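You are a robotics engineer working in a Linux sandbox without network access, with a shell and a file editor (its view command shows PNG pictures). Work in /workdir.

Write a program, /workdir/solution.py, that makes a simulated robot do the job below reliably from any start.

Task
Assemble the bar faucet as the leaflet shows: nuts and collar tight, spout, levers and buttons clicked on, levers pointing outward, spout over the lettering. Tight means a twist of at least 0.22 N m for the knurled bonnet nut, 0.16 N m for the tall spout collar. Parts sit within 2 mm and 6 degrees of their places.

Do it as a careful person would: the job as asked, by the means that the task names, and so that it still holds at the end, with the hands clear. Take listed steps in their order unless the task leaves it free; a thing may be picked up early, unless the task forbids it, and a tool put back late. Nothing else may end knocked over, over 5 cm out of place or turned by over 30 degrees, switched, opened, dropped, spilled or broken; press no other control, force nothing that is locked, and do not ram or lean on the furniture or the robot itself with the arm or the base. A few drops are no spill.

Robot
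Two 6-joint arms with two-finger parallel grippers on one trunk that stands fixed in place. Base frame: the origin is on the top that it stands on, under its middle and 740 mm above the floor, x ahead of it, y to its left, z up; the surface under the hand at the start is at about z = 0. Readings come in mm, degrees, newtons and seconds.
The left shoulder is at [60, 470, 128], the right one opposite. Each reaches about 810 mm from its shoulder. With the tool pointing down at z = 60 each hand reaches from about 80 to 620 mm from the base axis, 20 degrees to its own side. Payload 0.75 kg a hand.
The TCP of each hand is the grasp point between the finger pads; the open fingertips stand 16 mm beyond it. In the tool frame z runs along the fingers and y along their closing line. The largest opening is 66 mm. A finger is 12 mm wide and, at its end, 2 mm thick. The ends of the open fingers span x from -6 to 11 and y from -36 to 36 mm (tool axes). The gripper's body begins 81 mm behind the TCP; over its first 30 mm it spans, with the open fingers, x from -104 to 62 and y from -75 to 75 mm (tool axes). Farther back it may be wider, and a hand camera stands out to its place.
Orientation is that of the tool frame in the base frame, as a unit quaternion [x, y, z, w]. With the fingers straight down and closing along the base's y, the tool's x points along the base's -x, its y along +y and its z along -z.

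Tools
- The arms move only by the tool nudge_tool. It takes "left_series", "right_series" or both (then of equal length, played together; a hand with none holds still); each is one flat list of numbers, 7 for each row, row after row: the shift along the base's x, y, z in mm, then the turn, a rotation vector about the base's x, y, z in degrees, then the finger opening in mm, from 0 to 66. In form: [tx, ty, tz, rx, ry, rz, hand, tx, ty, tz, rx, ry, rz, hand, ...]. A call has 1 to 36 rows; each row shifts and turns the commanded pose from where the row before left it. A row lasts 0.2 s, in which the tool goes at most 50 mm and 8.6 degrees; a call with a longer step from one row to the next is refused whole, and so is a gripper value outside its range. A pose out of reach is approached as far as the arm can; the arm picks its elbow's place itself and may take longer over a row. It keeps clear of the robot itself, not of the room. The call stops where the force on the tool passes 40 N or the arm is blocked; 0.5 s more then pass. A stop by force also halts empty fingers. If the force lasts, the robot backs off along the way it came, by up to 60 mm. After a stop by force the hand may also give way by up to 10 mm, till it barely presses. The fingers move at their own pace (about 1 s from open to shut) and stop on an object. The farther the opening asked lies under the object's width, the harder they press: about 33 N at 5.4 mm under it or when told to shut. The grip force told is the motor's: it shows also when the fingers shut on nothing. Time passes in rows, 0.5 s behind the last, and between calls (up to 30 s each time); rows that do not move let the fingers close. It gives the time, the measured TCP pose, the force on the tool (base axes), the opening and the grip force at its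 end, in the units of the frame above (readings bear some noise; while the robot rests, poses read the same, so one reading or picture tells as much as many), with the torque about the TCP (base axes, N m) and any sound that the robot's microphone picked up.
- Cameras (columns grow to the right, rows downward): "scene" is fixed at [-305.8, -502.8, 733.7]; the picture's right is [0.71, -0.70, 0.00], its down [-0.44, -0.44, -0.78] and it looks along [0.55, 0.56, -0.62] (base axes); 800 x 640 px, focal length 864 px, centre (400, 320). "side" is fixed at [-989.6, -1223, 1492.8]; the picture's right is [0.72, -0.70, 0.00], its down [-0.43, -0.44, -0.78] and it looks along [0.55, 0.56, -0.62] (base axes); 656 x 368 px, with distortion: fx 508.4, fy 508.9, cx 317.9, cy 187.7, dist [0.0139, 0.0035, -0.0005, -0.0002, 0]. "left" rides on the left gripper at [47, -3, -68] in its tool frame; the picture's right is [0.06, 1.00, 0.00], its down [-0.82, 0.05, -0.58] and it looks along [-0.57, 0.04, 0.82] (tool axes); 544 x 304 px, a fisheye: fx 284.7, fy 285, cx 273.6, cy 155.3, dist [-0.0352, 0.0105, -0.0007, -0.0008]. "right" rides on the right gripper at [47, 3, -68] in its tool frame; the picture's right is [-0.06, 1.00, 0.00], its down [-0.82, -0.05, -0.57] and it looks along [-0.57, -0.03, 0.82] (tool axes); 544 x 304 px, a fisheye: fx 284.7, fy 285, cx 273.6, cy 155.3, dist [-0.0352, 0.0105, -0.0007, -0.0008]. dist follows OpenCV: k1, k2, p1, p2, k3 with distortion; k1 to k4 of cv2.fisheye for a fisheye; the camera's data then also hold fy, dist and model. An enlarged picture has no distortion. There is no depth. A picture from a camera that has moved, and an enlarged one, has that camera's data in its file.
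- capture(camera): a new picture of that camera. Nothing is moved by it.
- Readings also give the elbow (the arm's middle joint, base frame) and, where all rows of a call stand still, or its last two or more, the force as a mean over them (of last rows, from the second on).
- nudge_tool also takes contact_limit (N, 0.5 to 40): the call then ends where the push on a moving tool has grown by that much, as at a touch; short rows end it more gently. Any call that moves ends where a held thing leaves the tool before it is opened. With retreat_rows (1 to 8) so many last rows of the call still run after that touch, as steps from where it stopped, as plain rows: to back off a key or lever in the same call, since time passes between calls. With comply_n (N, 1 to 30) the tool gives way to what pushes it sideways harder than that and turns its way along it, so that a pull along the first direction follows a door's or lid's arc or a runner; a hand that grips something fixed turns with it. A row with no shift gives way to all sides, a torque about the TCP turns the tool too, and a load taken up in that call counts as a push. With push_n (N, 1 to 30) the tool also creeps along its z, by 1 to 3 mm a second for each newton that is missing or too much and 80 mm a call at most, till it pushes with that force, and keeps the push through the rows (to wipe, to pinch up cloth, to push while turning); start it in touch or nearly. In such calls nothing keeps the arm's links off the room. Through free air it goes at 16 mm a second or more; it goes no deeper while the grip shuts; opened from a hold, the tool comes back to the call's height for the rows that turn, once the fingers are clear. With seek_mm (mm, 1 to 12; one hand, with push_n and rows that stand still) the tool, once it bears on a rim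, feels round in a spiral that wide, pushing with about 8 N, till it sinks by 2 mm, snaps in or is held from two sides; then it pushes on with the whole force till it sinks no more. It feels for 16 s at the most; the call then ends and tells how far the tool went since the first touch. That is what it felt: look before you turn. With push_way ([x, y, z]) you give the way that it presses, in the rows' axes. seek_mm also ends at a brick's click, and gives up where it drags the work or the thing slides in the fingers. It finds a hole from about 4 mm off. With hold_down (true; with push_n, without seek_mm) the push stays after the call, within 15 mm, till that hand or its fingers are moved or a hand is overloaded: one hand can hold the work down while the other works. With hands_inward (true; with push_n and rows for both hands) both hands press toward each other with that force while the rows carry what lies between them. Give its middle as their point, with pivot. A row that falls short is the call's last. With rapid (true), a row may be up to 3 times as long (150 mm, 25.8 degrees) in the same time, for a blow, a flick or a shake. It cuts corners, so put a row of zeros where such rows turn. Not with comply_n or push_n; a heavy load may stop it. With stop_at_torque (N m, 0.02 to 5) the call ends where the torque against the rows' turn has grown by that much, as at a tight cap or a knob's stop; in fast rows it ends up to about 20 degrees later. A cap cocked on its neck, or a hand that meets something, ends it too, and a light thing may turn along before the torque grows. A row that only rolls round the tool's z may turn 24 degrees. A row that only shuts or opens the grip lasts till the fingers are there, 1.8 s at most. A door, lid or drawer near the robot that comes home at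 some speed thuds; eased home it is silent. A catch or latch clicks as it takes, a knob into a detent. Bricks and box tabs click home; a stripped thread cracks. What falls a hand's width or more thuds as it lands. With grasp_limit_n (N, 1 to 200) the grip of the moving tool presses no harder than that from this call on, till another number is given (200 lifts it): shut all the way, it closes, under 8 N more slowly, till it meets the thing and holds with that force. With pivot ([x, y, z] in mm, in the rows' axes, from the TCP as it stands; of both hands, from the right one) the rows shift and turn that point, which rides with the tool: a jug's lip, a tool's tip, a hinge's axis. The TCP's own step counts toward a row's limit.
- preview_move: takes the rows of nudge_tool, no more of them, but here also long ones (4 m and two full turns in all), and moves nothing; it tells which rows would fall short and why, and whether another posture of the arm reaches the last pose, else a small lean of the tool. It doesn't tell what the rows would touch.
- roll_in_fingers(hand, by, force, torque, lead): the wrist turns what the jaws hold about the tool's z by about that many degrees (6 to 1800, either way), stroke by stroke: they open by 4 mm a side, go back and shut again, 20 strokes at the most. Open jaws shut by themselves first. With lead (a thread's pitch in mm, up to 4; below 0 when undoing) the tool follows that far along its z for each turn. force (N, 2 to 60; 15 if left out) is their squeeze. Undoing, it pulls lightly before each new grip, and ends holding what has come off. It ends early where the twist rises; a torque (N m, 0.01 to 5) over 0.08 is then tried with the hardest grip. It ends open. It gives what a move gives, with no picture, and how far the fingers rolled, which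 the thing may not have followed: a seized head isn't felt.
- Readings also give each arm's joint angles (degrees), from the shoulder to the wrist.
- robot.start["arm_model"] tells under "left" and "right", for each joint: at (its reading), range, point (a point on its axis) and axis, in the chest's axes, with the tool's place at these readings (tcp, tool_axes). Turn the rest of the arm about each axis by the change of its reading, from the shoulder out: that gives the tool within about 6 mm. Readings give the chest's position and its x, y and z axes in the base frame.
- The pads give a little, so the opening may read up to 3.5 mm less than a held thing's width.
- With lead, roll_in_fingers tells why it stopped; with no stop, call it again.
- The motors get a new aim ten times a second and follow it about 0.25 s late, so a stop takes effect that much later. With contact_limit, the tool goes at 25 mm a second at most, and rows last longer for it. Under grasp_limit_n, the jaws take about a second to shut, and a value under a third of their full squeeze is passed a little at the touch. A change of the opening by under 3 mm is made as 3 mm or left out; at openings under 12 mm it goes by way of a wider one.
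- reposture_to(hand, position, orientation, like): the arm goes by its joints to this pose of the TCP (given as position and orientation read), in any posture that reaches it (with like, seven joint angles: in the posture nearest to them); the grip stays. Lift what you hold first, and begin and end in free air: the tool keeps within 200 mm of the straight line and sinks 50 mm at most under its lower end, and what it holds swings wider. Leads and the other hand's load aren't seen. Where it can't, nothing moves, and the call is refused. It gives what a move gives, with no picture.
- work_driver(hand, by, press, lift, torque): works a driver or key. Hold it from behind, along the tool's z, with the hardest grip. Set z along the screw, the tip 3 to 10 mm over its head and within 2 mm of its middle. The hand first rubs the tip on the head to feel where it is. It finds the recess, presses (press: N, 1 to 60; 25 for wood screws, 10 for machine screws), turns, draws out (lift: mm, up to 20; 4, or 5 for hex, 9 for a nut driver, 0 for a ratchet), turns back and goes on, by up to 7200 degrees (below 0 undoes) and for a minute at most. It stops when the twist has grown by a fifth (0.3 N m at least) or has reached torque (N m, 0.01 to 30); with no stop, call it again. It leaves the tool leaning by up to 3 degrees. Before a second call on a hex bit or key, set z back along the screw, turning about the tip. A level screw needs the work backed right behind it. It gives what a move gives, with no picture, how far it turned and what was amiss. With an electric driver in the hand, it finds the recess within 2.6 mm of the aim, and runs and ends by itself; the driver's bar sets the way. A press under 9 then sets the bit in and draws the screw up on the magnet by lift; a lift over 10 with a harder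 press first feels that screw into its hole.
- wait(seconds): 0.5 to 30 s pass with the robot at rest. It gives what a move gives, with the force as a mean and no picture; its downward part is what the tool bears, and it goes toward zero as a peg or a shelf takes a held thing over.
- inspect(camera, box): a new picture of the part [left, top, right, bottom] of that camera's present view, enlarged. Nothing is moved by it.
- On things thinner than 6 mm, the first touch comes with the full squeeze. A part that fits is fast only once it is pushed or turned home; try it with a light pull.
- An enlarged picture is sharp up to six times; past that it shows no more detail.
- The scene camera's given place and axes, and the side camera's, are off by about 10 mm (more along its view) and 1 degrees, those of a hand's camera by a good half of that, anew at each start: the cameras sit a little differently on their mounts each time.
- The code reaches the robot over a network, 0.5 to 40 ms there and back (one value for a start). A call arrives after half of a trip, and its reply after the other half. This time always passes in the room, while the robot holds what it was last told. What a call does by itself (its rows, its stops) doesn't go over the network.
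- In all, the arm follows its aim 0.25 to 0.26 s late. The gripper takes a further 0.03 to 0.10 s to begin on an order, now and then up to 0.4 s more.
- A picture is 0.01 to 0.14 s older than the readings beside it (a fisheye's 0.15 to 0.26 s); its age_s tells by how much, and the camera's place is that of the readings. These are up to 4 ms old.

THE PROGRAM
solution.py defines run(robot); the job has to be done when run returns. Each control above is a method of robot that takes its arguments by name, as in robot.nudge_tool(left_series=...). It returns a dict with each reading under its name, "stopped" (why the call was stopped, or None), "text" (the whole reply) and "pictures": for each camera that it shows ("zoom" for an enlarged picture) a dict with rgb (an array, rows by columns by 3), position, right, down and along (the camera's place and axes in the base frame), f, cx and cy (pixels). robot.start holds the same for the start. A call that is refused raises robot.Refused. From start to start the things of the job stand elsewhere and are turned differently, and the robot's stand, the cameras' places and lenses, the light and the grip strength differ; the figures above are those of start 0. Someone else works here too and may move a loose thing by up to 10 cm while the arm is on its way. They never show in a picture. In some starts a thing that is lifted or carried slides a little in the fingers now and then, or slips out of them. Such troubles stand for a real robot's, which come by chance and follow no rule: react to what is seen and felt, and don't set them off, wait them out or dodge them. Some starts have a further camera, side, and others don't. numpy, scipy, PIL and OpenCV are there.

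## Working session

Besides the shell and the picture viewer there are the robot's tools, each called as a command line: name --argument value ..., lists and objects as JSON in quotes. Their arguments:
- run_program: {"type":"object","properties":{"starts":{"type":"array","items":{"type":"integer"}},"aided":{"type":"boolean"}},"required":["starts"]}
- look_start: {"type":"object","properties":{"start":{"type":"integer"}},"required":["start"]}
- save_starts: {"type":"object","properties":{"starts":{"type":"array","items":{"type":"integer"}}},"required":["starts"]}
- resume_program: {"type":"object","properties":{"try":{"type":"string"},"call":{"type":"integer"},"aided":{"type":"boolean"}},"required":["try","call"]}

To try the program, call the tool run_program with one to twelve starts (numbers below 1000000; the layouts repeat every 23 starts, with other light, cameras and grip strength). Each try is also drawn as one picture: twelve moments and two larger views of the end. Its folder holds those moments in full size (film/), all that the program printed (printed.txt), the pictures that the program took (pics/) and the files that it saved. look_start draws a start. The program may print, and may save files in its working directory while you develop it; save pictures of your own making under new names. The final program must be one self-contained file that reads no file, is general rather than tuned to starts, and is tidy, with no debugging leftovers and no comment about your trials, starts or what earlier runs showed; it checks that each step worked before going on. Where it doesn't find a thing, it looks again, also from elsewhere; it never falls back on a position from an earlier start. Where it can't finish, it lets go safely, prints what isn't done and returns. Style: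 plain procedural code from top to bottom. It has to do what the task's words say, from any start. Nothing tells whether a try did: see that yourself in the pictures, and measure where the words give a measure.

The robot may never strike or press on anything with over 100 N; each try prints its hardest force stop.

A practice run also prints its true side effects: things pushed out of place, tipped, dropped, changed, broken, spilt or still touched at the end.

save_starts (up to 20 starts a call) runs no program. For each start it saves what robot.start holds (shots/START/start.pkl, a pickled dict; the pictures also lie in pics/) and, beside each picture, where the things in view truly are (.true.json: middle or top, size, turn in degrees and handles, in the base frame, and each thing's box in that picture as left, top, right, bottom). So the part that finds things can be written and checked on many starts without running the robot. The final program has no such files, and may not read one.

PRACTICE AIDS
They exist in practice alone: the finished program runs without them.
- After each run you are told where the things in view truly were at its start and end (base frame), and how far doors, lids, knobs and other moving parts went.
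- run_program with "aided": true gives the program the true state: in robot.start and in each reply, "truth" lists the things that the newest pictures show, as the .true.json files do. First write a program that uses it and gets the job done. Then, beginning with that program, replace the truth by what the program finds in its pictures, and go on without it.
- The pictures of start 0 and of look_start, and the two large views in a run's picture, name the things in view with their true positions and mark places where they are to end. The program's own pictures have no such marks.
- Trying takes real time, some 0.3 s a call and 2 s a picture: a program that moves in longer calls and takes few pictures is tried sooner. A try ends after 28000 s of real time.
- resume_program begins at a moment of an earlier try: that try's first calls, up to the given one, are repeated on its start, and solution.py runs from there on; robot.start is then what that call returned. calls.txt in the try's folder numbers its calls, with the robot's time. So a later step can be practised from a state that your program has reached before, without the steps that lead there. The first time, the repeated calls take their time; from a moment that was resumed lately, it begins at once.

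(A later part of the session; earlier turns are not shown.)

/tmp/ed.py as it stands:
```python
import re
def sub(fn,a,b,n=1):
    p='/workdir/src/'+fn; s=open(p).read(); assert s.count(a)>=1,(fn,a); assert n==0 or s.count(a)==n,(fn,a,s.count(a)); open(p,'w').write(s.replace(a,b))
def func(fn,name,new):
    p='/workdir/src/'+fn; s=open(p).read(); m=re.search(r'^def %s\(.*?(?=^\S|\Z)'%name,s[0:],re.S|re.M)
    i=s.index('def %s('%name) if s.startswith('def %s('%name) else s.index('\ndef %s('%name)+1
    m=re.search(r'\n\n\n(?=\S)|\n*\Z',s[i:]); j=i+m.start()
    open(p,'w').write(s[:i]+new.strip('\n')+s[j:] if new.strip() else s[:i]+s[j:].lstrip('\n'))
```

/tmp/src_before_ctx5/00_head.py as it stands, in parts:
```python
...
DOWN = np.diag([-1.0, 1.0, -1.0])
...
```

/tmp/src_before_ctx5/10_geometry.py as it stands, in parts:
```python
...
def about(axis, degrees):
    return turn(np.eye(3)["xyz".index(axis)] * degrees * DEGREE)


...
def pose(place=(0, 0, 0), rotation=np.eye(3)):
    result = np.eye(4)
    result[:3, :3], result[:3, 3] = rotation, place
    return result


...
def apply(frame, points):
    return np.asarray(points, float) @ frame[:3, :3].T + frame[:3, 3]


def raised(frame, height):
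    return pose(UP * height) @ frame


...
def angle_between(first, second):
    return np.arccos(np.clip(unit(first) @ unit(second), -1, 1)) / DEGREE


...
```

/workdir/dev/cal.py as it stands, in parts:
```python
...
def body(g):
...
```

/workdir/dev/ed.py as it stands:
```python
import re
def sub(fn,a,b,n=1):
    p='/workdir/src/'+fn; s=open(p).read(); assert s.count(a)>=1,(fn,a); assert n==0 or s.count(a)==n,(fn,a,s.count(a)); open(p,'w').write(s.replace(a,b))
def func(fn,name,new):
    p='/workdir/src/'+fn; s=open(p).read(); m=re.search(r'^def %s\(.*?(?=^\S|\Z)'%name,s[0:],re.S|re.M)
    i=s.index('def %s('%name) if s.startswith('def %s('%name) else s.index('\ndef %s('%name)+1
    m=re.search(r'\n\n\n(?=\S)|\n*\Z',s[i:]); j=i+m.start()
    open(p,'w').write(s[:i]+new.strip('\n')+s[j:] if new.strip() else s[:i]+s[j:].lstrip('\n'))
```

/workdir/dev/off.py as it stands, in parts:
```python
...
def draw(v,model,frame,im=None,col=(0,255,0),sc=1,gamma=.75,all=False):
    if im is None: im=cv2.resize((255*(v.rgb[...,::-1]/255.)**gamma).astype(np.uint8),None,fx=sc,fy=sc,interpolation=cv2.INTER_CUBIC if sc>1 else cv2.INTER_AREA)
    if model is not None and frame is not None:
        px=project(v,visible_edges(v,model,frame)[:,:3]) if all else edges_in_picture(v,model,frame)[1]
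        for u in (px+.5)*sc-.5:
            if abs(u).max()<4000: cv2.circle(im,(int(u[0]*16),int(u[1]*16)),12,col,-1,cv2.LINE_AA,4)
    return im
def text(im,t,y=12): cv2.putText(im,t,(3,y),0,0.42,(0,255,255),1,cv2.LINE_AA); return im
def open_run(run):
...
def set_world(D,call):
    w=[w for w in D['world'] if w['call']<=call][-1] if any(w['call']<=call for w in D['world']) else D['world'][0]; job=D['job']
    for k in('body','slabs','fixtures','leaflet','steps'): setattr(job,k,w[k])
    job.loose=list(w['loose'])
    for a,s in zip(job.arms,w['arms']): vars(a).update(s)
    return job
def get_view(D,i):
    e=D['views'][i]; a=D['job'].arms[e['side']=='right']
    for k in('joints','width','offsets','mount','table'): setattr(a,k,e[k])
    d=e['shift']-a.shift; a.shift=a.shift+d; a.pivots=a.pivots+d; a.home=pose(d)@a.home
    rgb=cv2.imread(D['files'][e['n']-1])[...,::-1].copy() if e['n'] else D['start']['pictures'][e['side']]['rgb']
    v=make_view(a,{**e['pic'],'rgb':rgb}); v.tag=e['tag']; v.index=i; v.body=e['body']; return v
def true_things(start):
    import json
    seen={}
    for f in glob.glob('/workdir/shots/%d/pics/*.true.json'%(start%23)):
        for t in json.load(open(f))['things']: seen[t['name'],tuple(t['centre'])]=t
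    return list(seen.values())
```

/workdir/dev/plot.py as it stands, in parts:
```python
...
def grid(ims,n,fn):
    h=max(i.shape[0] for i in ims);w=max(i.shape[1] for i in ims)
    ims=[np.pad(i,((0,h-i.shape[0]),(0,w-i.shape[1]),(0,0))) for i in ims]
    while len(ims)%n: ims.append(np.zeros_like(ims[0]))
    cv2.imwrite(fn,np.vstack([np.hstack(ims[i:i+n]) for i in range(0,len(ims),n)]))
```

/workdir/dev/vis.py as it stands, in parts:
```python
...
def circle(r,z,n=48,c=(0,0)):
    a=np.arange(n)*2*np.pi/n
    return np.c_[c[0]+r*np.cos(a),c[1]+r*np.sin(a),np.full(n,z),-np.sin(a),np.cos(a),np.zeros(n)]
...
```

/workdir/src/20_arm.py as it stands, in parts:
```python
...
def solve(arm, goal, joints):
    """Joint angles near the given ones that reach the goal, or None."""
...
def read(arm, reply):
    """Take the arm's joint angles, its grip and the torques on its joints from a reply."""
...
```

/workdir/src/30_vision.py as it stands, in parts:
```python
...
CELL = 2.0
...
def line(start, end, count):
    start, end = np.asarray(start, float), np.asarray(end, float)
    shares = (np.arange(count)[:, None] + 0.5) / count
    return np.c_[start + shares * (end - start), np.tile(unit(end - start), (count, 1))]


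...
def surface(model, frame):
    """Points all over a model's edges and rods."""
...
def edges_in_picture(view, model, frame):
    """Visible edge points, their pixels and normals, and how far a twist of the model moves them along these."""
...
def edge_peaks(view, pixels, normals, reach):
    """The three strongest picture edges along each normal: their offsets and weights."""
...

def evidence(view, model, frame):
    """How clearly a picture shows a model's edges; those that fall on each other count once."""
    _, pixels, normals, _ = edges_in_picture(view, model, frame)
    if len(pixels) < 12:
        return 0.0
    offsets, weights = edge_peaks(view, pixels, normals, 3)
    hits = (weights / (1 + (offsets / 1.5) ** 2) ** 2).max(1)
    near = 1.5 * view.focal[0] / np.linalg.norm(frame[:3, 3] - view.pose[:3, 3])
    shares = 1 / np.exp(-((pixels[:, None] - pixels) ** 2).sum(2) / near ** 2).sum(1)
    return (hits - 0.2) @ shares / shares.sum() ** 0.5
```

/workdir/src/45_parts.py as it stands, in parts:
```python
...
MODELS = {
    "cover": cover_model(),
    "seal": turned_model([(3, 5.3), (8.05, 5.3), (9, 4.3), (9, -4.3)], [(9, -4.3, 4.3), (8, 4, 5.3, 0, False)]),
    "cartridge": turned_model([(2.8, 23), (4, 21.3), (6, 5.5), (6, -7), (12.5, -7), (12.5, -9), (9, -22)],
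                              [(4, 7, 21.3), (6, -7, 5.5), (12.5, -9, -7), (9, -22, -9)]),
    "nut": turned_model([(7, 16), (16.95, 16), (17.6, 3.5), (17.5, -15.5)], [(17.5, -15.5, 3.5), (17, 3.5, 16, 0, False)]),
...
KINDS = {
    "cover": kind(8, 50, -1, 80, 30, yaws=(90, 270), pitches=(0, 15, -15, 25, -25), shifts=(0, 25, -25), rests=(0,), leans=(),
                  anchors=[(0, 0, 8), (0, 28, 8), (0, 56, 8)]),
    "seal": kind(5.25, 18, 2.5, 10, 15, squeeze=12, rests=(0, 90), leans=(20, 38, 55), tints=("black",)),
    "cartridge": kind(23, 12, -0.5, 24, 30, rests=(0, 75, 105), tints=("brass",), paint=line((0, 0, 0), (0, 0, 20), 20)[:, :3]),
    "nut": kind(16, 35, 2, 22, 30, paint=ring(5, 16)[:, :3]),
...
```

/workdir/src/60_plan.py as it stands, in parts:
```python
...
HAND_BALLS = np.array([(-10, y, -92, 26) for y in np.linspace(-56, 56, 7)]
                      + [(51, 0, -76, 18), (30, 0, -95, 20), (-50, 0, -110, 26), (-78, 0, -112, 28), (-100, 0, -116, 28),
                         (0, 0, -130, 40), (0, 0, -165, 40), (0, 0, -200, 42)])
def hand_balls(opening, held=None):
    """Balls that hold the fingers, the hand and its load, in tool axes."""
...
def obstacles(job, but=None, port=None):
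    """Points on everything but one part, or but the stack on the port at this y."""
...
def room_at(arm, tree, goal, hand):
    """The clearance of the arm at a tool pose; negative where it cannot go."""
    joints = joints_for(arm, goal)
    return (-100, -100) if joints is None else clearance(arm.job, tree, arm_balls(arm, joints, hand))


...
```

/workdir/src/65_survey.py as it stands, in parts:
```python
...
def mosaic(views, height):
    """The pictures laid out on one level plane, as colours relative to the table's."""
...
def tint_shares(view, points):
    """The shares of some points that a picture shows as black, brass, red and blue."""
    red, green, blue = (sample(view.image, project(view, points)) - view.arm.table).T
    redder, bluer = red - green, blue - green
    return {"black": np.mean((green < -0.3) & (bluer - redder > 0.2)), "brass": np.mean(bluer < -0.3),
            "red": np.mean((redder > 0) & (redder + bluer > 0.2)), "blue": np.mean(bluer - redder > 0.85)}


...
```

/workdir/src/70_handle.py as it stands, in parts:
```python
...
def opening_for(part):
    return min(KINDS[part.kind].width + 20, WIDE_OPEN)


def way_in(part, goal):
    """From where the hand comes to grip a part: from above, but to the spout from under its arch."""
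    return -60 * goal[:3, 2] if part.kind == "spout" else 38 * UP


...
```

View /workdir/runs/030_start7/film.png

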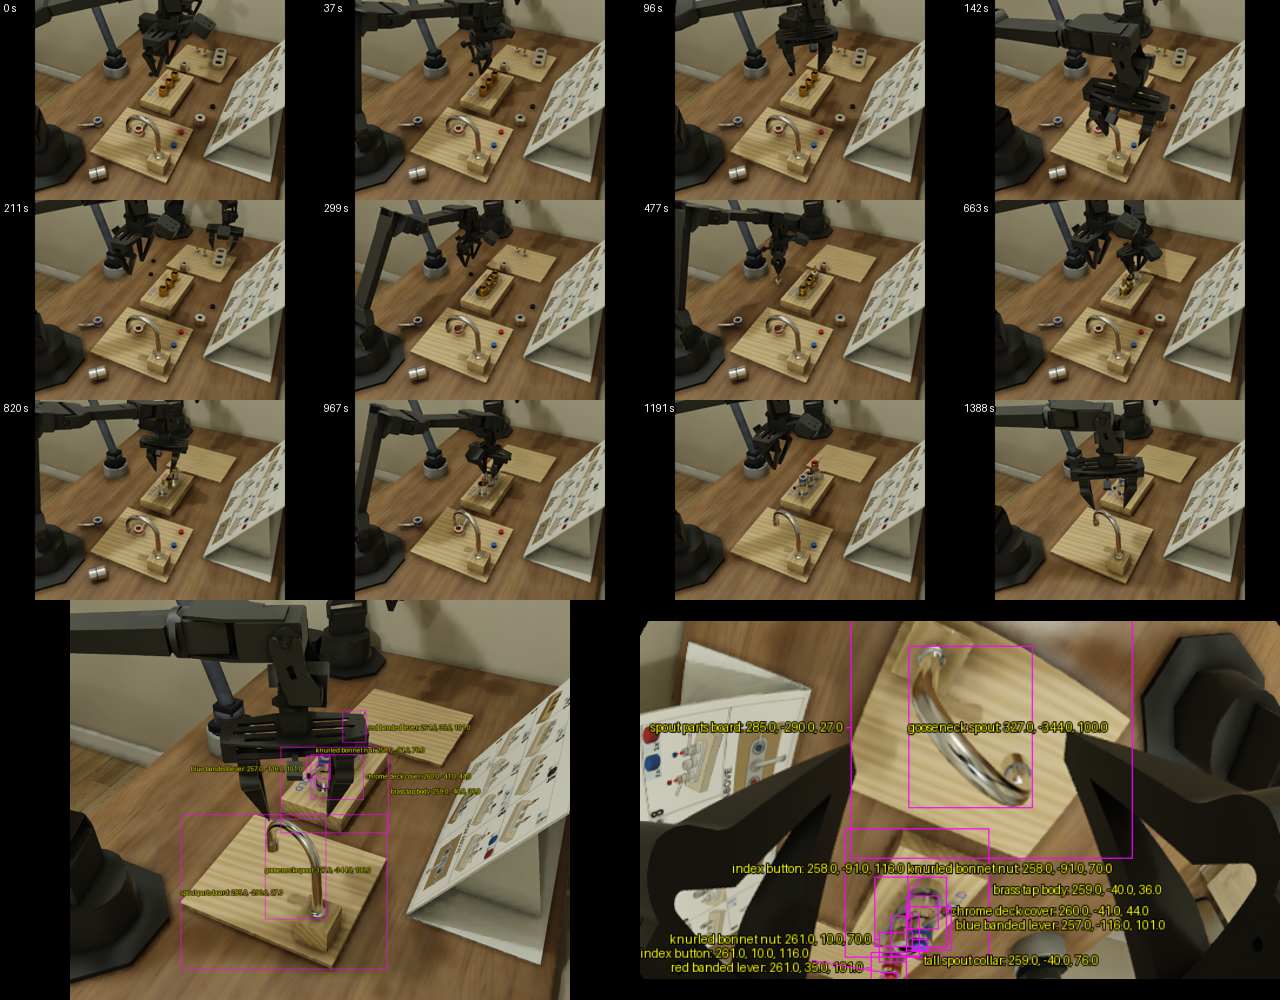

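```bash
cd /workdir; cat > /tmp/a.py <<'EOF'
exec(open('dev/off.py').read())
for run,call in(('030_start7',871),('030_start5',925)):
  D=open_run(run); w=[w for w in D['world'] if 'spou' in w['tag'] and 'plan_for' in w['tag']][1]; job=set_world(D,w['call']); spot=job.steps[-1]
  for p in job.loose: print(p.kind,p.pose[:3,3],round(p.merit,1))
  part=[p for p in job.loose if p.kind=='spout'][0]; arm=job.arms[1]; spec=KINDS['spout']
  tree,hand=obstacles(job,but=part),hand_balls(opening_for(part)); own=cKDTree(surface(MODELS['spout'],pose()))
  t2=obstacles(job,but=part,port=0); h2=hand_balls(26)
  for yaw in range(0,360,15):
    for pitch in (48,54):
        grip = pose((0, 0, spec.hold), about("z", yaw) @ about("y", pitch) @ DOWN) @ pose(-spec.pinch)
        o=(own.query(apply(grip, HAND_BALLS[:, :3]))[0]-HAND_BALLS[:, 3]).min()
        r=room_at(arm,tree,part.pose@grip,hand); r2=room_at(arm,tree,pose(way_in(part,part.pose@grip))@part.pose@grip,hand)
        G=job.body@pose((0,0,28))@grip
        if r[0]>-100: print(yaw,pitch,'own %.0f'%o,'steep %.0f'%angle_between(-grip[:3,2],part.pose[2,:3]),np.round(r),np.round(r2),'mount',np.round(room_at(arm,t2,G,h2)),np.round(room_at(arm,t2,raised(G,64),h2)), 'left',np.round(room_at(job.arms[0],t2,G,h2)))
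EOF
python /tmp/a.py
```

```text
spout [ 368.91 -365.04   52.97] inf
nut [ 392.12 -382.09   71.59] 2.1
collar [ 170.4  -204.39   30.74] 3.5
0 48 own 13 steep 45 [ 1. 11.] [22. 98.] mount [20. 77.] [ 50. 141.] left [-100 -100]
0 54 own 21 steep 51 [ 1. 11.] [18. 83.] mount [20. 76.] [-100 -100] left [-100 -100]
15 48 own 13 steep 45 [ 1. 11.] [ 20. 101.] mount [-100 -100] [-100 -100] left [-100 -100]
15 54 own 21 steep 51 [ 1. 11.] [-100 -100] mount [-100 -100] [-100 -100] left [-100 -100]
30 48 own 13 steep 45 [ 1. 11.] [ 3. 97.] mount [-100 -100] [-100 -100] left [ 9. 77.]
30 54 own 21 steep 51 [ 1. 11.] [-100 -100] mount [-100 -100] [-100 -100] left [ 7. 76.]
45 48 own 12 steep 46 [-22.  10.] [-100 -100] mount [-100 -100] [-100 -100] left [ 4. 76.]
45 54 own 21 steep 52 [-15.  10.] [-100 -100] mount [-100 -100] [-100 -100] left [ 2. 76.]
60 48 own 12 steep 47 [-10.  10.] [-21.  95.] mount [-100 -100] [-100 -100] left [ 6. 76.]
60 54 own 20 steep 53 [-18.  10.] [-100 -100] mount [-100 -100] [-100 -100] left [ 2. 76.]
75 48 own 11 steep 48 [ 1. 10.] [14. 93.] mount [-100 -100] [-100 -100] left [ 8. 76.]
75 54 own 20 steep 54 [ 1. 10.] [ 2. 71.] mount [-100 -100] [-100 -100] left [ 3. 76.]
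90 48 own 9 steep 49 [ 1. 10.] [47. 90.] mount [-100 -100] [-100 -100] left [14. 76.]
90 54 own 19 steep 55 [ 1. 10.] [46. 67.] mount [-100 -100] [-100 -100] left [10. 71.]
105 48 own 8 steep 50 [ 1. 10.] [50. 86.] mount [-100 -100] [-100 -100] left [ 8. 77.]
105 54 own 17 steep 56 [ 1. 10.] [50. 64.] mount [-100 -100] [-100 -100] left [ 3. 76.]
120 48 own 5 steep 50 [ 2. 10.] [39. 84.] mount [-100 -100] [-100 -100] left [ 6. 77.]
120 54 own 15 steep 56 [ 3. 10.] [28. 61.] mount [-100 -100] [-100 -100] left [ 2. 76.]
135 48 own -8 steep 51 [ 3. 11.] [-6. 81.] mount [ 4. 77.] [ 50. 141.] left [ 4. 77.]
135 54 own -3 steep 57 [ 3. 11.] [-1. 59.] mount [ 3. 76.] [ 50. 140.] left [ 3. 76.]
150 48 own -21 steep 51 [ 7. 11.] [23. 70.] mount [ 9. 77.] [ 50. 141.] left [ 9. 77.]
150 54 own -16 steep 57 [ 7. 11.] [25. 48.] mount [ 7. 76.] [ 50. 140.] left [ 7. 76.]
165 48 own -23 steep 51 [11. 11.] [34. 69.] mount [14. 77.] [ 50. 141.] left [14. 77.]
165 54 own -24 steep 57 [11. 11.] [15. 47.] mount [14. 76.] [ 45. 140.] left [14. 76.]
180 48 own -20 steep 51 [14. 11.] [20. 69.] mount [20. 77.] [ 50. 141.] left [20. 77.]
180 54 own -24 steep 57 [14. 11.] [34. 47.] mount [20. 76.] [ 45. 140.] left [20. 76.]
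195 48 own -23 steep 51 [13. 11.] [-18.  80.] mount [14. 77.] [ 50. 141.] left [14. 77.]
195 54 own -24 steep 57 [13. 11.] [-13.  58.] mount [14. 76.] [ 50. 140.] left [14. 76.]
210 48 own -21 steep 51 [ 7. 11.] [-18.  72.] mount [ 9. 77.] [ 50. 141.] left [-100 -100]
210 54 own -16 steep 57 [ 8. 10.] [-25.  60.] mount [ 7. 76.] [ 50. 140.] left [-100 -100]
225 48 own -8 steep 50 [ 2. 10.] [22. 85.] mount [ 4. 76.] [ 50. 140.] left [-100 -100]
225 54 own -3 steep 56 [ 4. 10.] [14. 62.] mount [ 2. 76.] [ 49. 140.] left [-100 -100]
240 48 own 5 steep 49 [ 1. 10.] [41. 88.] mount [ 6. 76.] [ 46. 140.] left [-100 -100]
240 54 own 15 steep 55 [ 2. 10.] [39. 65.] mount [ 2. 76.] [ 43. 140.] left [-100 -100]
255 48 own 8 steep 48 [ 1. 10.] [16. 91.] mount [ 8. 76.] [ 49. 140.] left [-100 -100]
255 54 own 17 steep 54 [ 1. 10.] [ 1. 69.] mount [ 3. 72.] [ 47. 136.] left [-100 -100]
270 48 own 9 steep 47 [ 1. 10.] [-8. 94.] mount [14. 77.] [ 50. 140.] left [-100 -100]
270 54 own 19 steep 53 [ 1. 10.] [-26.  72.] mount [10. 72.] [ 50. 136.] left [-100 -100]
285 48 own 11 steep 47 [ 2. 10.] [-20.  97.] mount [ 8. 77.] [ 50. 141.] left [-100 -100]
285 54 own 20 steep 53 [ 2. 10.] [-38.  75.] mount [ 3. 72.] [ 50. 136.] left [-100 -100]
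300 48 own 12 steep 46 [ 1. 11.] [-17.  98.] mount [ 6. 77.] [ 50. 141.] left [-100 -100]
300 54 own 20 steep 52 [ 1. 10.] [-35.  78.] mount [ 2. 72.] [ 50. 136.] left [-100 -100]
315 48 own 12 steep 45 [ 1. 11.] [-1. 98.] mount [ 4. 77.] [ 50. 141.] left [-100 -100]
315 54 own 21 steep 51 [ 1. 11.] [-17.  80.] mount [ 3. 76.] [ 50. 140.] left [-100 -100]
330 48 own 13 steep 45 [ 2. 11.] [20. 98.] mount [ 9. 77.] [ 50. 141.] left [-100 -100]
330 54 own 21 steep 51 [ 2. 11.] [14. 82.] mount [ 7. 76.] [ 50. 140.] left [-100 -100]
345 48 own 13 steep 45 [ 1. 11.] [21. 98.] mount [14. 77.] [ 50. 141.] left [-100 -100]
345 54 own 21 steep 51 [ 2. 11.] [17. 83.] mount [14. 76.] [ 50. 140.] left [-100 -100]
spout [ 382.12 -357.29   51.84] inf
0 48 own 13 steep 45 [50. 10.] [ 50. 100.] mount [20. 77.] [-100 -100] left [-100 -100]
0 54 own 21 steep 51 [50. 10.] [-100 -100] mount [20. 76.] [-100 -100] left [-100 -100]
15 48 own 13 steep 45 [50. 10.] [49. 97.] mount [-100 -100] [-100 -100] left [-100 -100]
15 54 own 21 steep 51 [50. 10.] [-100 -100] mount [-100 -100] [-100 -100] left [-100 -100]
30 48 own 13 steep 45 [26. 10.] [ 5. 96.] mount [-100 -100] [-100 -100] left [ 9. 77.]
30 54 own 21 steep 51 [26. 10.] [-100 -100] mount [-100 -100] [-100 -100] left [ 7. 76.]
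45 48 own 12 steep 46 [ 5. 10.] [-9. 96.] mount [-100 -100] [-100 -100] left [ 4. 77.]
45 54 own 21 steep 52 [-1.  9.] [-100 -100] mount [-100 -100] [-100 -100] left [ 2. 76.]
60 48 own 12 steep 46 [29.  9.] [28. 95.] mount [-100 -100] [-100 -100] left [ 6. 77.]
60 54 own 20 steep 52 [21.  9.] [16. 76.] mount [-100 -100] [-100 -100] left [ 2. 71.]
75 48 own 11 steep 47 [50.  9.] [50. 94.] mount [-100 -100] [-100 -100] left [ 8. 77.]
75 54 own 20 steep 53 [50.  9.] [50. 73.] mount [-100 -100] [-100 -100] left [ 3. 71.]
90 48 own 9 steep 48 [50.  9.] [50. 92.] mount [-100 -100] [-100 -100] left [14. 77.]
90 54 own 19 steep 54 [44.  9.] [43. 70.] mount [-100 -100] [-100 -100] left [10. 71.]
105 48 own 8 steep 49 [47.  9.] [ 5. 89.] mount [-100 -100] [-100 -100] left [ 8. 77.]
105 54 own 17 steep 55 [38.  9.] [ 4. 66.] mount [-100 -100] [-100 -100] left [ 3. 71.]
120 48 own 5 steep 49 [50.  9.] [14. 86.] mount [-100 -100] [-100 -100] left [-100 -100]
120 54 own 15 steep 55 [50.  9.] [13. 63.] mount [-100 -100] [-100 -100] left [ 2. 71.]
135 48 own -8 steep 50 [50.  9.] [50. 73.] mount [ 4. 77.] [-100 -100] left [ 4. 77.]
135 54 own -3 steep 56 [50.  9.] [50. 51.] mount [ 3. 76.] [-100 -100] left [ 3. 76.]
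150 48 own -21 steep 51 [50. 10.] [41. 71.] mount [ 9. 77.] [ 50. 141.] left [ 9. 77.]
150 54 own -16 steep 57 [50.  9.] [48. 49.] mount [ 7. 76.] [ 50. 140.] left [ 7. 76.]
165 48 own -23 steep 51 [50. 10.] [ 4. 70.] mount [14. 77.] [ 50. 141.] left [14. 77.]
165 54 own -24 steep 57 [50. 10.] [16. 47.] mount [14. 76.] [ 50. 140.] left [14. 76.]
180 48 own -20 steep 51 [45. 10.] [-26.  79.] mount [20. 77.] [ 50. 141.] left [20. 77.]
180 54 own -24 steep 57 [50. 10.] [-25.  57.] mount [20. 76.] [ 50. 140.] left [20. 76.]
195 48 own -23 steep 51 [50. 10.] [ 0. 79.] mount [14. 77.] [ 50. 141.] left [14. 77.]
195 54 own -24 steep 57 [50. 10.] [-4. 37.] mount [14. 76.] [ 50. 140.] left [14. 76.]
210 48 own -21 steep 51 [50. 10.] [26. 80.] mount [ 9. 77.] [ 50. 141.] left [ 9. 77.]
210 54 own -16 steep 57 [50. 10.] [21. 58.] mount [ 7. 76.] [ 50. 140.] left [ 7. 76.]
225 48 own -8 steep 51 [50.  9.] [38. 82.] mount [ 4. 77.] [ 50. 141.] left [-100 -100]
225 54 own -3 steep 57 [50.  9.] [25. 59.] mount [ 2. 76.] [ 50. 140.] left [-100 -100]
240 48 own 5 steep 50 [45.  9.] [ 6. 84.] mount [ 6. 77.] [ 50. 141.] left [-100 -100]
240 54 own 15 steep 56 [33.  9.] [-9. 62.] mount [ 2. 76.] [ 50. 140.] left [-100 -100]
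255 48 own 8 steep 49 [30.  9.] [-13.  87.] mount [ 8. 77.] [ 50. 141.] left [-100 -100]
255 54 own 17 steep 55 [17.  9.] [-30.  65.] mount [ 3. 71.] [ 50. 135.] left [-100 -100]
270 48 own 9 steep 48 [25.  9.] [-20.  90.] mount [14. 77.] [ 50. 141.] left [-100 -100]
270 54 own 19 steep 54 [12.  9.] [-37.  68.] mount [10. 71.] [ 50. 135.] left [-100 -100]
285 48 own 11 steep 47 [31.  9.] [-12.  93.] mount [ 8. 77.] [ 50. 141.] left [-100 -100]
285 54 own 20 steep 53 [18.  9.] [-29.  71.] mount [ 3. 71.] [ 50. 135.] left [-100 -100]
300 48 own 12 steep 47 [48.  9.] [ 9. 96.] mount [ 6. 77.] [ 50. 141.] left [-100 -100]
300 54 own 20 steep 53 [36.  9.] [-6. 74.] mount [ 2. 76.] [ 50. 140.] left [-100 -100]
315 48 own 12 steep 46 [50.  9.] [42. 99.] mount [ 4. 77.] [ 50. 141.] left [-100 -100]
315 54 own 21 steep 52 [50.  9.] [30. 77.] mount [ 3. 76.] [ 50. 140.] left [-100 -100]
330 48 own 13 steep 45 [50. 10.] [50. 96.] mount [ 9. 77.] [ 50. 141.] left [-100 -100]
330 54 own 21 steep 51 [50. 10.] [50. 79.] mount [ 7. 76.] [ 50. 140.] left [-100 -100]
345 48 own 13 steep 45 [50. 10.] [50. 96.] mount [14. 77.] [ 50. 141.] left [-100 -100]
345 54 own 21 steep 51 [50. 10.] [50. 80.] mount [14. 76.] [ 50. 140.] left [-100 -100]
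```

```bash
cd /workdir; cat > dev/g3.py <<'EOF'
# list identify results of runs with merit < 3.6, marking false ones; montage of the false
exec(open('dev/off.py').read())
import re
ims=[]
for run in sys.argv[1:]:
    D=open_run(run); s=int(run.split('start')[1]); T=true_things(s); tr=[]; fa=[]
    for l in open(D['dir']+'/log.txt'):
        m=re.match(r'#(\d+) v(\d+) +-> identify at \[.*?\] \((\w*) (\w+) \[(.*?)\] tilt (\d+) yaw (\S+) m([\d.]+)',l)
        if m:
            k=m[4]; p=np.array(m[5].split(),float); mer=float(m[8]); i=int(m[2])-1
            ok=any(k in t['name'] and 'board' not in t['name'] and np.linalg.norm((p-t['centre'])[:2])<(42 if k=='lever' else 18) for t in T)
            (tr if ok else fa).append('%s %.1f'%(k[:4],mer)+('' if ok else ' t%s v%d %s'%(m[6],i,p.round())))
            if not ok and mer<4.2 or ok and mer<2.6:
                v=get_view(D,i); f=min((f for f in D['fits'] if f['views'][-1]==i and f['found']),key=lambda f:np.linalg.norm(f['found'].pose[:3,3]-p))
                ims.append(text(cv2.resize(draw(v,f['model'],f['found'].pose),(250,250),interpolation=cv2.INTER_AREA),'%s v%d %s %.1f %s'%(run[9:],i,k,mer,'T' if ok else '')))
    print(run,'TRUE',', '.join(sorted(tr))); print('   FALSE',', '.join(fa))
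if ims: grid(ims[:30],6,'m0.png')
EOF
python dev/g3.py 030_start0 030_start5 030_start7
```

```text
030_start0 TRUE butt 2.9, butt 3.1, cart 3.4, cart 3.4, cart 3.6, cart 3.7, coll 2.9, cove 5.3, cove 7.9, leve 3.2, leve 5.0, nut 4.3, nut 4.5, nut 5.1, nut 5.2, nut 5.4, seal 2.5, seal 3.2, seal 3.6, seal 3.6, seal 3.6, seal 3.8, seal 4.0
   FALSE nut 2.7 t90 v80 [ 577. -597.   18.]
030_start5 TRUE butt 2.8, butt 2.8, butt 2.9, butt 2.9, butt 3.0, cart 3.1, cart 3.5, cart 3.7, cart 4.5, coll 2.7, coll 3.0, cove 6.6, cove 7.2, leve 3.3, leve 3.6, leve 5.5, leve 5.7, nut 4.4, nut 4.7, nut 4.7, nut 5.3, seal 2.8, seal 3.4, seal 3.5, seal 3.6, seal 3.7, seal 3.7
   FALSE seal 2.8 t0 v132 [390. 288.  14.], seal 3.0 t0 v136 [392. 287.  15.], seal 3.1 t0 v168 [169. -16.   4.], leve 3.3 t30 v277 [ 263. -196.   30.], leve 4.2 t31 v278 [ 263. -196.   30.]
030_start7 TRUE butt 2.7, butt 2.8, butt 2.9, butt 3.1, cart 3.2, cart 3.2, cart 3.5, cart 3.5, coll 3.0, coll 3.9, cove 4.2, cove 5.8, leve 4.3, leve 4.5, leve 4.6, leve 4.6, nut 4.3, nut 4.4, nut 4.5, nut 5.2, seal 2.5, seal 2.9, seal 3.0, seal 3.6, seal 3.8, seal 4.2
   FALSE nut 2.1 t89 v84 [ 392. -382.   72.], cart 3.7 t1 v176 [126. -31.  24.], coll 3.1 t90 v237 [109. -91.  17.], coll 3.5 t120 v272 [ 170. -204.   31.]
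```

View /workdir/m0.png

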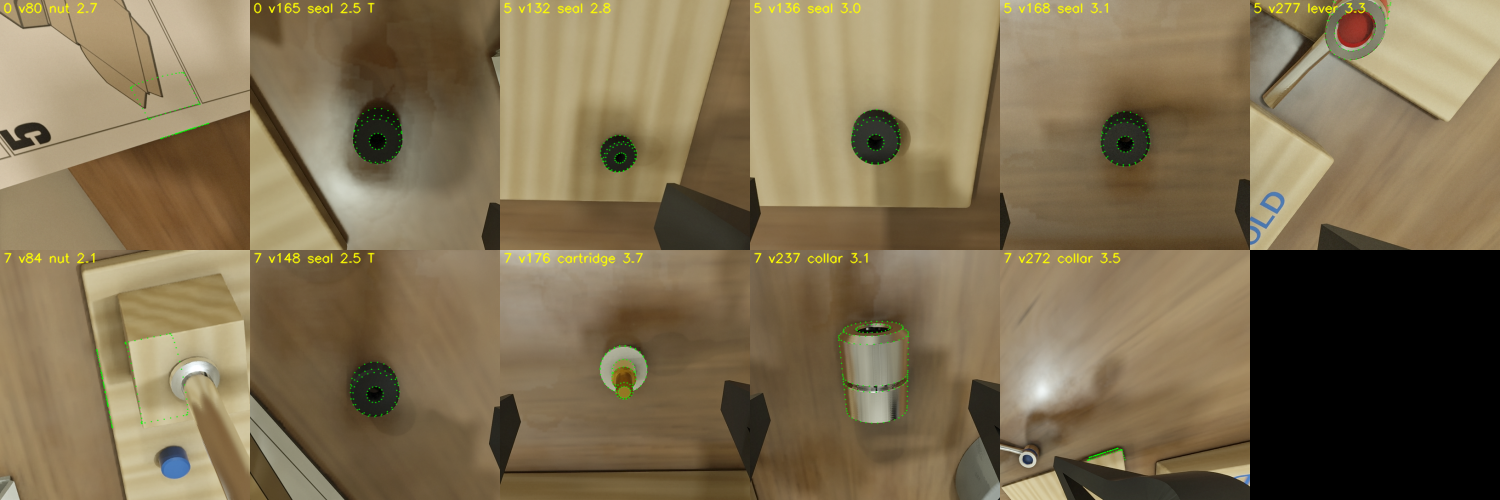

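```bash
cd /workdir; cat > /tmp/e2.py <<'EOF'
exec(open('/workdir/dev/ed.py').read())
func('30_vision.py','evidence','''
def evidence(view, model, frame):
    """How clearly a picture shows a model's edges in their weakest direction; those that fall on each other count once."""
    _, pixels, normals, slopes = edges_in_picture(view, model, frame)
    if len(pixels) < 12:
        return 0.0
    offsets, weights = edge_peaks(view, pixels, normals, 3)
    hits = (weights / (1 + (offsets / 1.5) ** 2) ** 2).max(1)
    near = 1.5 * np.linalg.norm(slopes[:, :3], axis=1).max()
    shares = 1 / np.exp(-((pixels[:, None] - pixels) ** 2).sum(2) / near ** 2).sum(1)
    shown = np.linalg.solve((normals.T * shares) @ normals + 0.5 * np.eye(2), (normals.T * shares * hits) @ normals)
    return (np.linalg.eigvals(shown).real.min() - 0.2) * shares.sum() ** 0.5
''')
EOF
python /tmp/e2.py; cat > dev/g4.py <<'EOF'
# re-score the readings of runs with the present evidence()
exec(open('dev/off.py').read())
for run in sys.argv[1:]:
    D=open_run(run); s=int(run.split('start')[1]); T=true_things(s); tr=[]; fa=[]
    byview={}
    for f in D['fits']:
        if f['found'] and (f['tag'].endswith('identify') or f['tag'].endswith('examine')) and f.get('name') in KINDS and f['name']!='spout': byview.setdefault(f['views'][-1],[]).append(f)
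    for i,fs in byview.items():
        v=get_view(D,i); R=[]
        for f in fs:
            k=f['name']; spec=KINDS[k]; sh=tint_shares(v,apply(f['found'].pose,spec.paint)); t=max(spec.tints or ("brass","red","blue"),key=sh.get)
            if (sh[t]>.4)==bool(spec.tints): R.append((evidence(v,MODELS[k],f['found'].pose),k,f['found'].pose))
        if not R: continue
        m,k,P=max(R,key=lambda r:r[0]); p=P[:3,3]
        ok=any(k in t['name'] and 'board' not in t['name'] and np.linalg.norm((p-t['centre'])[:2])<(42 if k=='lever' else 18) for t in T)
        if ok: tr.append('%s %.1f'%(k[:4],m))
        elif m>1: fa.append('%s %.1f v%d'%(k[:4],m,i))
    print(run,'TRUE',', '.join(sorted(tr))); print('   FALSE',', '.join(fa))
EOF
python dev/g4.py 029_start0 029_start5 030_start0 030_start5 030_start7; grep -h -A1 "take_hold w" runs/030*/log.txt >/dev/null; for r in 030_start0 030_start5 030_start7; do awk '/ pick /{k=$0} /-> take_hold/{w=1} /-> sight_held/&&w{w=0; split(k,a,"[()]"); split(a[2],b," "); print (b[1]=="red"||b[1]=="blue")?b[2]:b[1], a[3], $0}' runs/$r/log.txt; done | sed 's/#.*True//; s/cpu.*//; s/  */ /g' | sort
```

```text
029_start0 TRUE butt 2.0, butt 2.2, cart -0.3, cart 2.3, cart 2.4, coll 2.6, cove 5.0, cove 6.6, leve 2.4, leve 3.9, nut 3.0, nut 4.3, seal 2.8, seal 3.0, seal 3.1
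   FALSE coll 1.4 v75, nut 1.0 v101
029_start5 TRUE butt 2.1, butt 2.1, butt 2.4, cart 2.0, cart 2.5, coll 2.6, cove 5.5, cove 5.8, leve 3.1, leve 5.0, nut 3.4, nut 3.6, seal 2.2, seal 2.6, seal 2.6, seal 2.7, seal 3.1
   FALSE nut 1.0 v67, nut 1.2 v74
030_start0 TRUE butt 2.1, butt 2.3, cart -0.2, cart 2.4, cart 2.4, cart 2.8, cart 2.9, coll 2.7, cove 5.1, cove 6.8, leve 2.6, leve 3.8, nut 3.1, nut 3.9, nut 4.4, nut 4.5, nut 4.8, seal -0.5, seal 2.0, seal 2.5, seal 2.7, seal 3.0, seal 3.0, seal 3.0, seal 3.1
   FALSE nut 1.6 v71, nut 1.4 v74, nut 1.1 v75, nut 1.6 v80, coll 1.1 v113
030_start5 TRUE butt -0.7, butt 2.1, butt 2.3, butt 2.4, butt 2.4, butt 2.5, cart 2.1, cart 2.4, cart 2.6, cart 3.8, coll 2.0, coll 2.4, cove 5.3, cove 5.6, leve 2.7, leve 2.9, leve 4.7, leve 5.1, nut 3.5, nut 3.6, nut 4.1, nut 4.6, seal 2.3, seal 2.5, seal 2.8, seal 2.9, seal 3.0, seal 3.1
   FALSE nut 1.0 v75, seal 2.3 v132, seal 2.5 v136, seal 2.6 v168, leve 1.3 v274, leve 2.6 v277, leve 3.3 v278
030_start7 TRUE butt 0.4, butt 2.1, butt 2.3, butt 2.5, butt 2.7, cart -0.2, cart -0.6, cart 0.8, cart 2.3, cart 2.4, cart 2.7, cart 2.8, coll 2.1, coll 3.3, cove 3.8, cove 4.5, leve 2.8, leve 3.9, leve 4.0, leve 4.1, nut -0.7, nut 3.6, nut 3.8, nut 4.0, nut 4.5, seal 2.0, seal 2.2, seal 2.5, seal 2.6, seal 2.7, seal 2.8
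   FALSE nut 1.2 v74, coll 1.2 v83, cart 3.1 v176, coll 2.4 v237, coll 1.1 v272
button [ 2.3 2.3 15.5] tilt 180 yaw -135 [ 2.8 -0.1 13.7] z [ 0.1 -0. -10. ] 
button [ 2.3 2.3 15.5] tilt 180 yaw -135 [ 3.2 -0.2 15.2] z [ 0.1 -0. -10. ] 
button [ 2.9 1.6 15.5] tilt 180 yaw -150 [ 2.3 -0.1 16.5] z [ 0.3 -0. -10. ] 
button [ 2.9 1.6 15.5] tilt 180 yaw -150 [ 3.1 -0.2 14. ] z [ 0.1 0. -10. ] 
cartridge [ 2.3 -2.3 11.5] tilt 180 yaw 135 [ 1.8 0.2 12.9] z [ -0.2 -0. -10. ] 
cartridge [ 2.3 -2.3 11.5] tilt 180 yaw 135 [ 2.1 -0.3 13.9] z [ -0.2 0. -10. ] 
cartridge [ 2.3 -2.3 11.5] tilt 180 yaw 135 [ 2.5 -0.2 12.4] z [ -0.2 0. -10. ] 
cartridge [ 2.9 -1.7 11.5] tilt 180 yaw 150 [ 2.4 -0.3 13.3] z [ -0.1 0. -10. ] 
cartridge [ 2.9 1.6 11.5] tilt 180 yaw -150 [ 2.1 -0.1 11.6] z [ -0.2 -0. -10. ] 
cartridge [ 3.2 0.9 11.5] tilt 180 yaw -165 [ 2.2 0. 10.3] z [ -0.1 0. -10. ] 
cartridge [ 4.5 -4.5 10.2] tilt 165 yaw 135 [ 2.8 0.2 12.2] z [ 2.6 -0. -9.7] 
collar [ 0. 12.4 5.1] tilt 105 yaw -90 [-0.5 -0.1 13.3] z [ 9.7 0. -2.6] 
collar [-0. 10.8 16.2] tilt 135 yaw -90 [-4.3 -0.1 18.9] z [ 6.6 -0. -7.5] 
collar [-0. 6.2 20.8] tilt 135 yaw 90 [ 9.9 0.1 18. ] z [-7.1 -0. -7.1] 
cover [ 0. 3.3 11. ] tilt 180 yaw -90 [ 4.1 -0.2 10.7] z [ -0. -0. -10.] 
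cover [-0. -3.3 11. ] tilt 180 yaw 90 [ 2.7 -0.2 10.6] z [ 0. -0. -10.] 
cover [-0. -3.3 11. ] tilt 180 yaw 90 [ 2.7 0.1 10.5] z [ 0. -0.1 -10. ] 
lever [ 0.1 0.1 12.4] tilt 165 yaw -140 [ 2. -0.1 12.3] z [-2.6 0. -9.7] 
lever [ 3.1 -1.1 12. ] tilt 180 yaw 160 [ 3.8 -0. 11.2] z [ -0. 0. -10.] 
lever [ 3.1 -1.1 12. ] tilt 180 yaw 160 [ 3.8 0. 11.1] z [ -0. 0. -10.] 
lever [ 3.3 0. 12. ] tilt 180 yaw 180 [ 2.3 0. 11.4] z [ 0. 0. -10.] 
lever [-6.3 0. 10.7] tilt 165 yaw -0 [ 2.7 0. 11.5] z [ 2.6 -0. -9.7] 
nut [ 1.7 -2.9 14. ] tilt 180 yaw 120 [ 4.1 -0.2 13. ] z [ -0. 0. -10.] 
nut [ 1.7 2.9 14. ] tilt 180 yaw -120 [ 2.5 -0. 14.5] z [ 0. -0. -10.] 
nut [ 1.7 2.9 14. ] tilt 180 yaw -120 [ 2.9 -0.1 11.4] z [ -0. -0. -10.] 
nut [-0. -6.3 12.7] tilt 165 yaw 90 [ 3.4 -0.1 12. ] z [ 2.5 -0.1 -9.7] 
nut [-0.2 -6.3 12.7] tilt 165 yaw 88 [ 4. 0.1 13.5] z [ 2.5 0. -9.7] 
nut [-3.3 0. 14. ] tilt 180 yaw -0 [ 1.9 -0. 14.1] z [ -0. 0. -10.] 
seal [ 0.9 -3.2 14.5] tilt 180 yaw 105 [ 2.8 -0.2 13.2] z [ 0.1 0. -10. ] 
seal [ 0.9 3.2 14.5] tilt 180 yaw -105 [ 2.8 -0.1 14. ] z [ 0.1 -0. -10. ] 
seal [ 0.9 3.2 14.5] tilt 180 yaw -105 [ 3.5 -0. 13.1] z [ -0. -0. -10.] 
seal [ 1.7 -2.9 14.5] tilt 180 yaw 120 [ 2.2 0.2 13.6] z [ 0.1 -0. -10. ] 
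seal [ 1.7 -2.9 14.5] tilt 180 yaw 120 [ 3. -0.3 12.6] z [ -0.1 -0.1 -10. ] 
seal [ 2.9 -1.7 14.5] tilt 180 yaw 150 [ 2.1 0.2 14.2] z [ 0. -0. -10.] 
seal [ 2.9 1.6 14.5] tilt 180 yaw -150 [ 2.4 -0.3 12.1] z [ 0.1 0.1 -10. ] 
seal [ 3.2 -0.9 14.5] tilt 180 yaw 165 [ 2.3 -0.3 14.1] z [ 0.1 0.1 -10. ] 
seal [-0. -3.3 14.5] tilt 180 yaw 90 [ 1.4 0.2 12.1] z [ 0. 0. -10.] 
seal [-1.7 -2.9 14.5] tilt 180 yaw 60 [ 3.9 -0.3 10.9] z [ 0.1 0. -10. ] 
seal [-2.3 2.3 14.5] tilt 180 yaw -45 [ 3.2 -0.1 11.6] z [ 0.1 -0. -10. ] 
spout [ 7.9 -7.9 23.6] tilt 132 yaw 135 [-10.4 -0. 23.4] z [ 7.1 0.1 -7. ] 
```

```bash
cd /workdir; cat > dev/mo.py <<'EOF'
# mosaic of the first sweep of runs
exec(open('dev/off.py').read())
CELLS = np.stack(np.mgrid[-100:720:CELL, -760:700:CELL], -1)
ims=[]
for run in sys.argv[1:]:
    D=open_run(run); job=set_world(D,0); tab=[a.table for a in job.arms]
    V=[get_view(D,i) for i,e in enumerate(D['views']) if e['tag'].endswith('set_up/survey')][:16]
    for a,t in zip(job.arms,tab): a.table=t
    M=np.clip(np.exp(mosaic(V,10)+job.arms[0].table)-30,0,255).astype(np.uint8)[...,::-1].copy()
    P=lambda p:(int((p[1]+760)/2),int((p[0]+100)/2))
    for p in obstacles(job).data[::2]:
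        if p[2]<60: cv2.circle(M,P(p),0,(255,0,0))
    for y in(-545,545): cv2.line(M,P((-100,y)),P((700,y)),(0,255,0))
    ims.append(text(M[::-1,::-1].copy(),run))
grid(ims,2,'m0.png')
EOF
python dev/mo.py 030_start0 030_start5 030_start7
```

```text
(no output)
```

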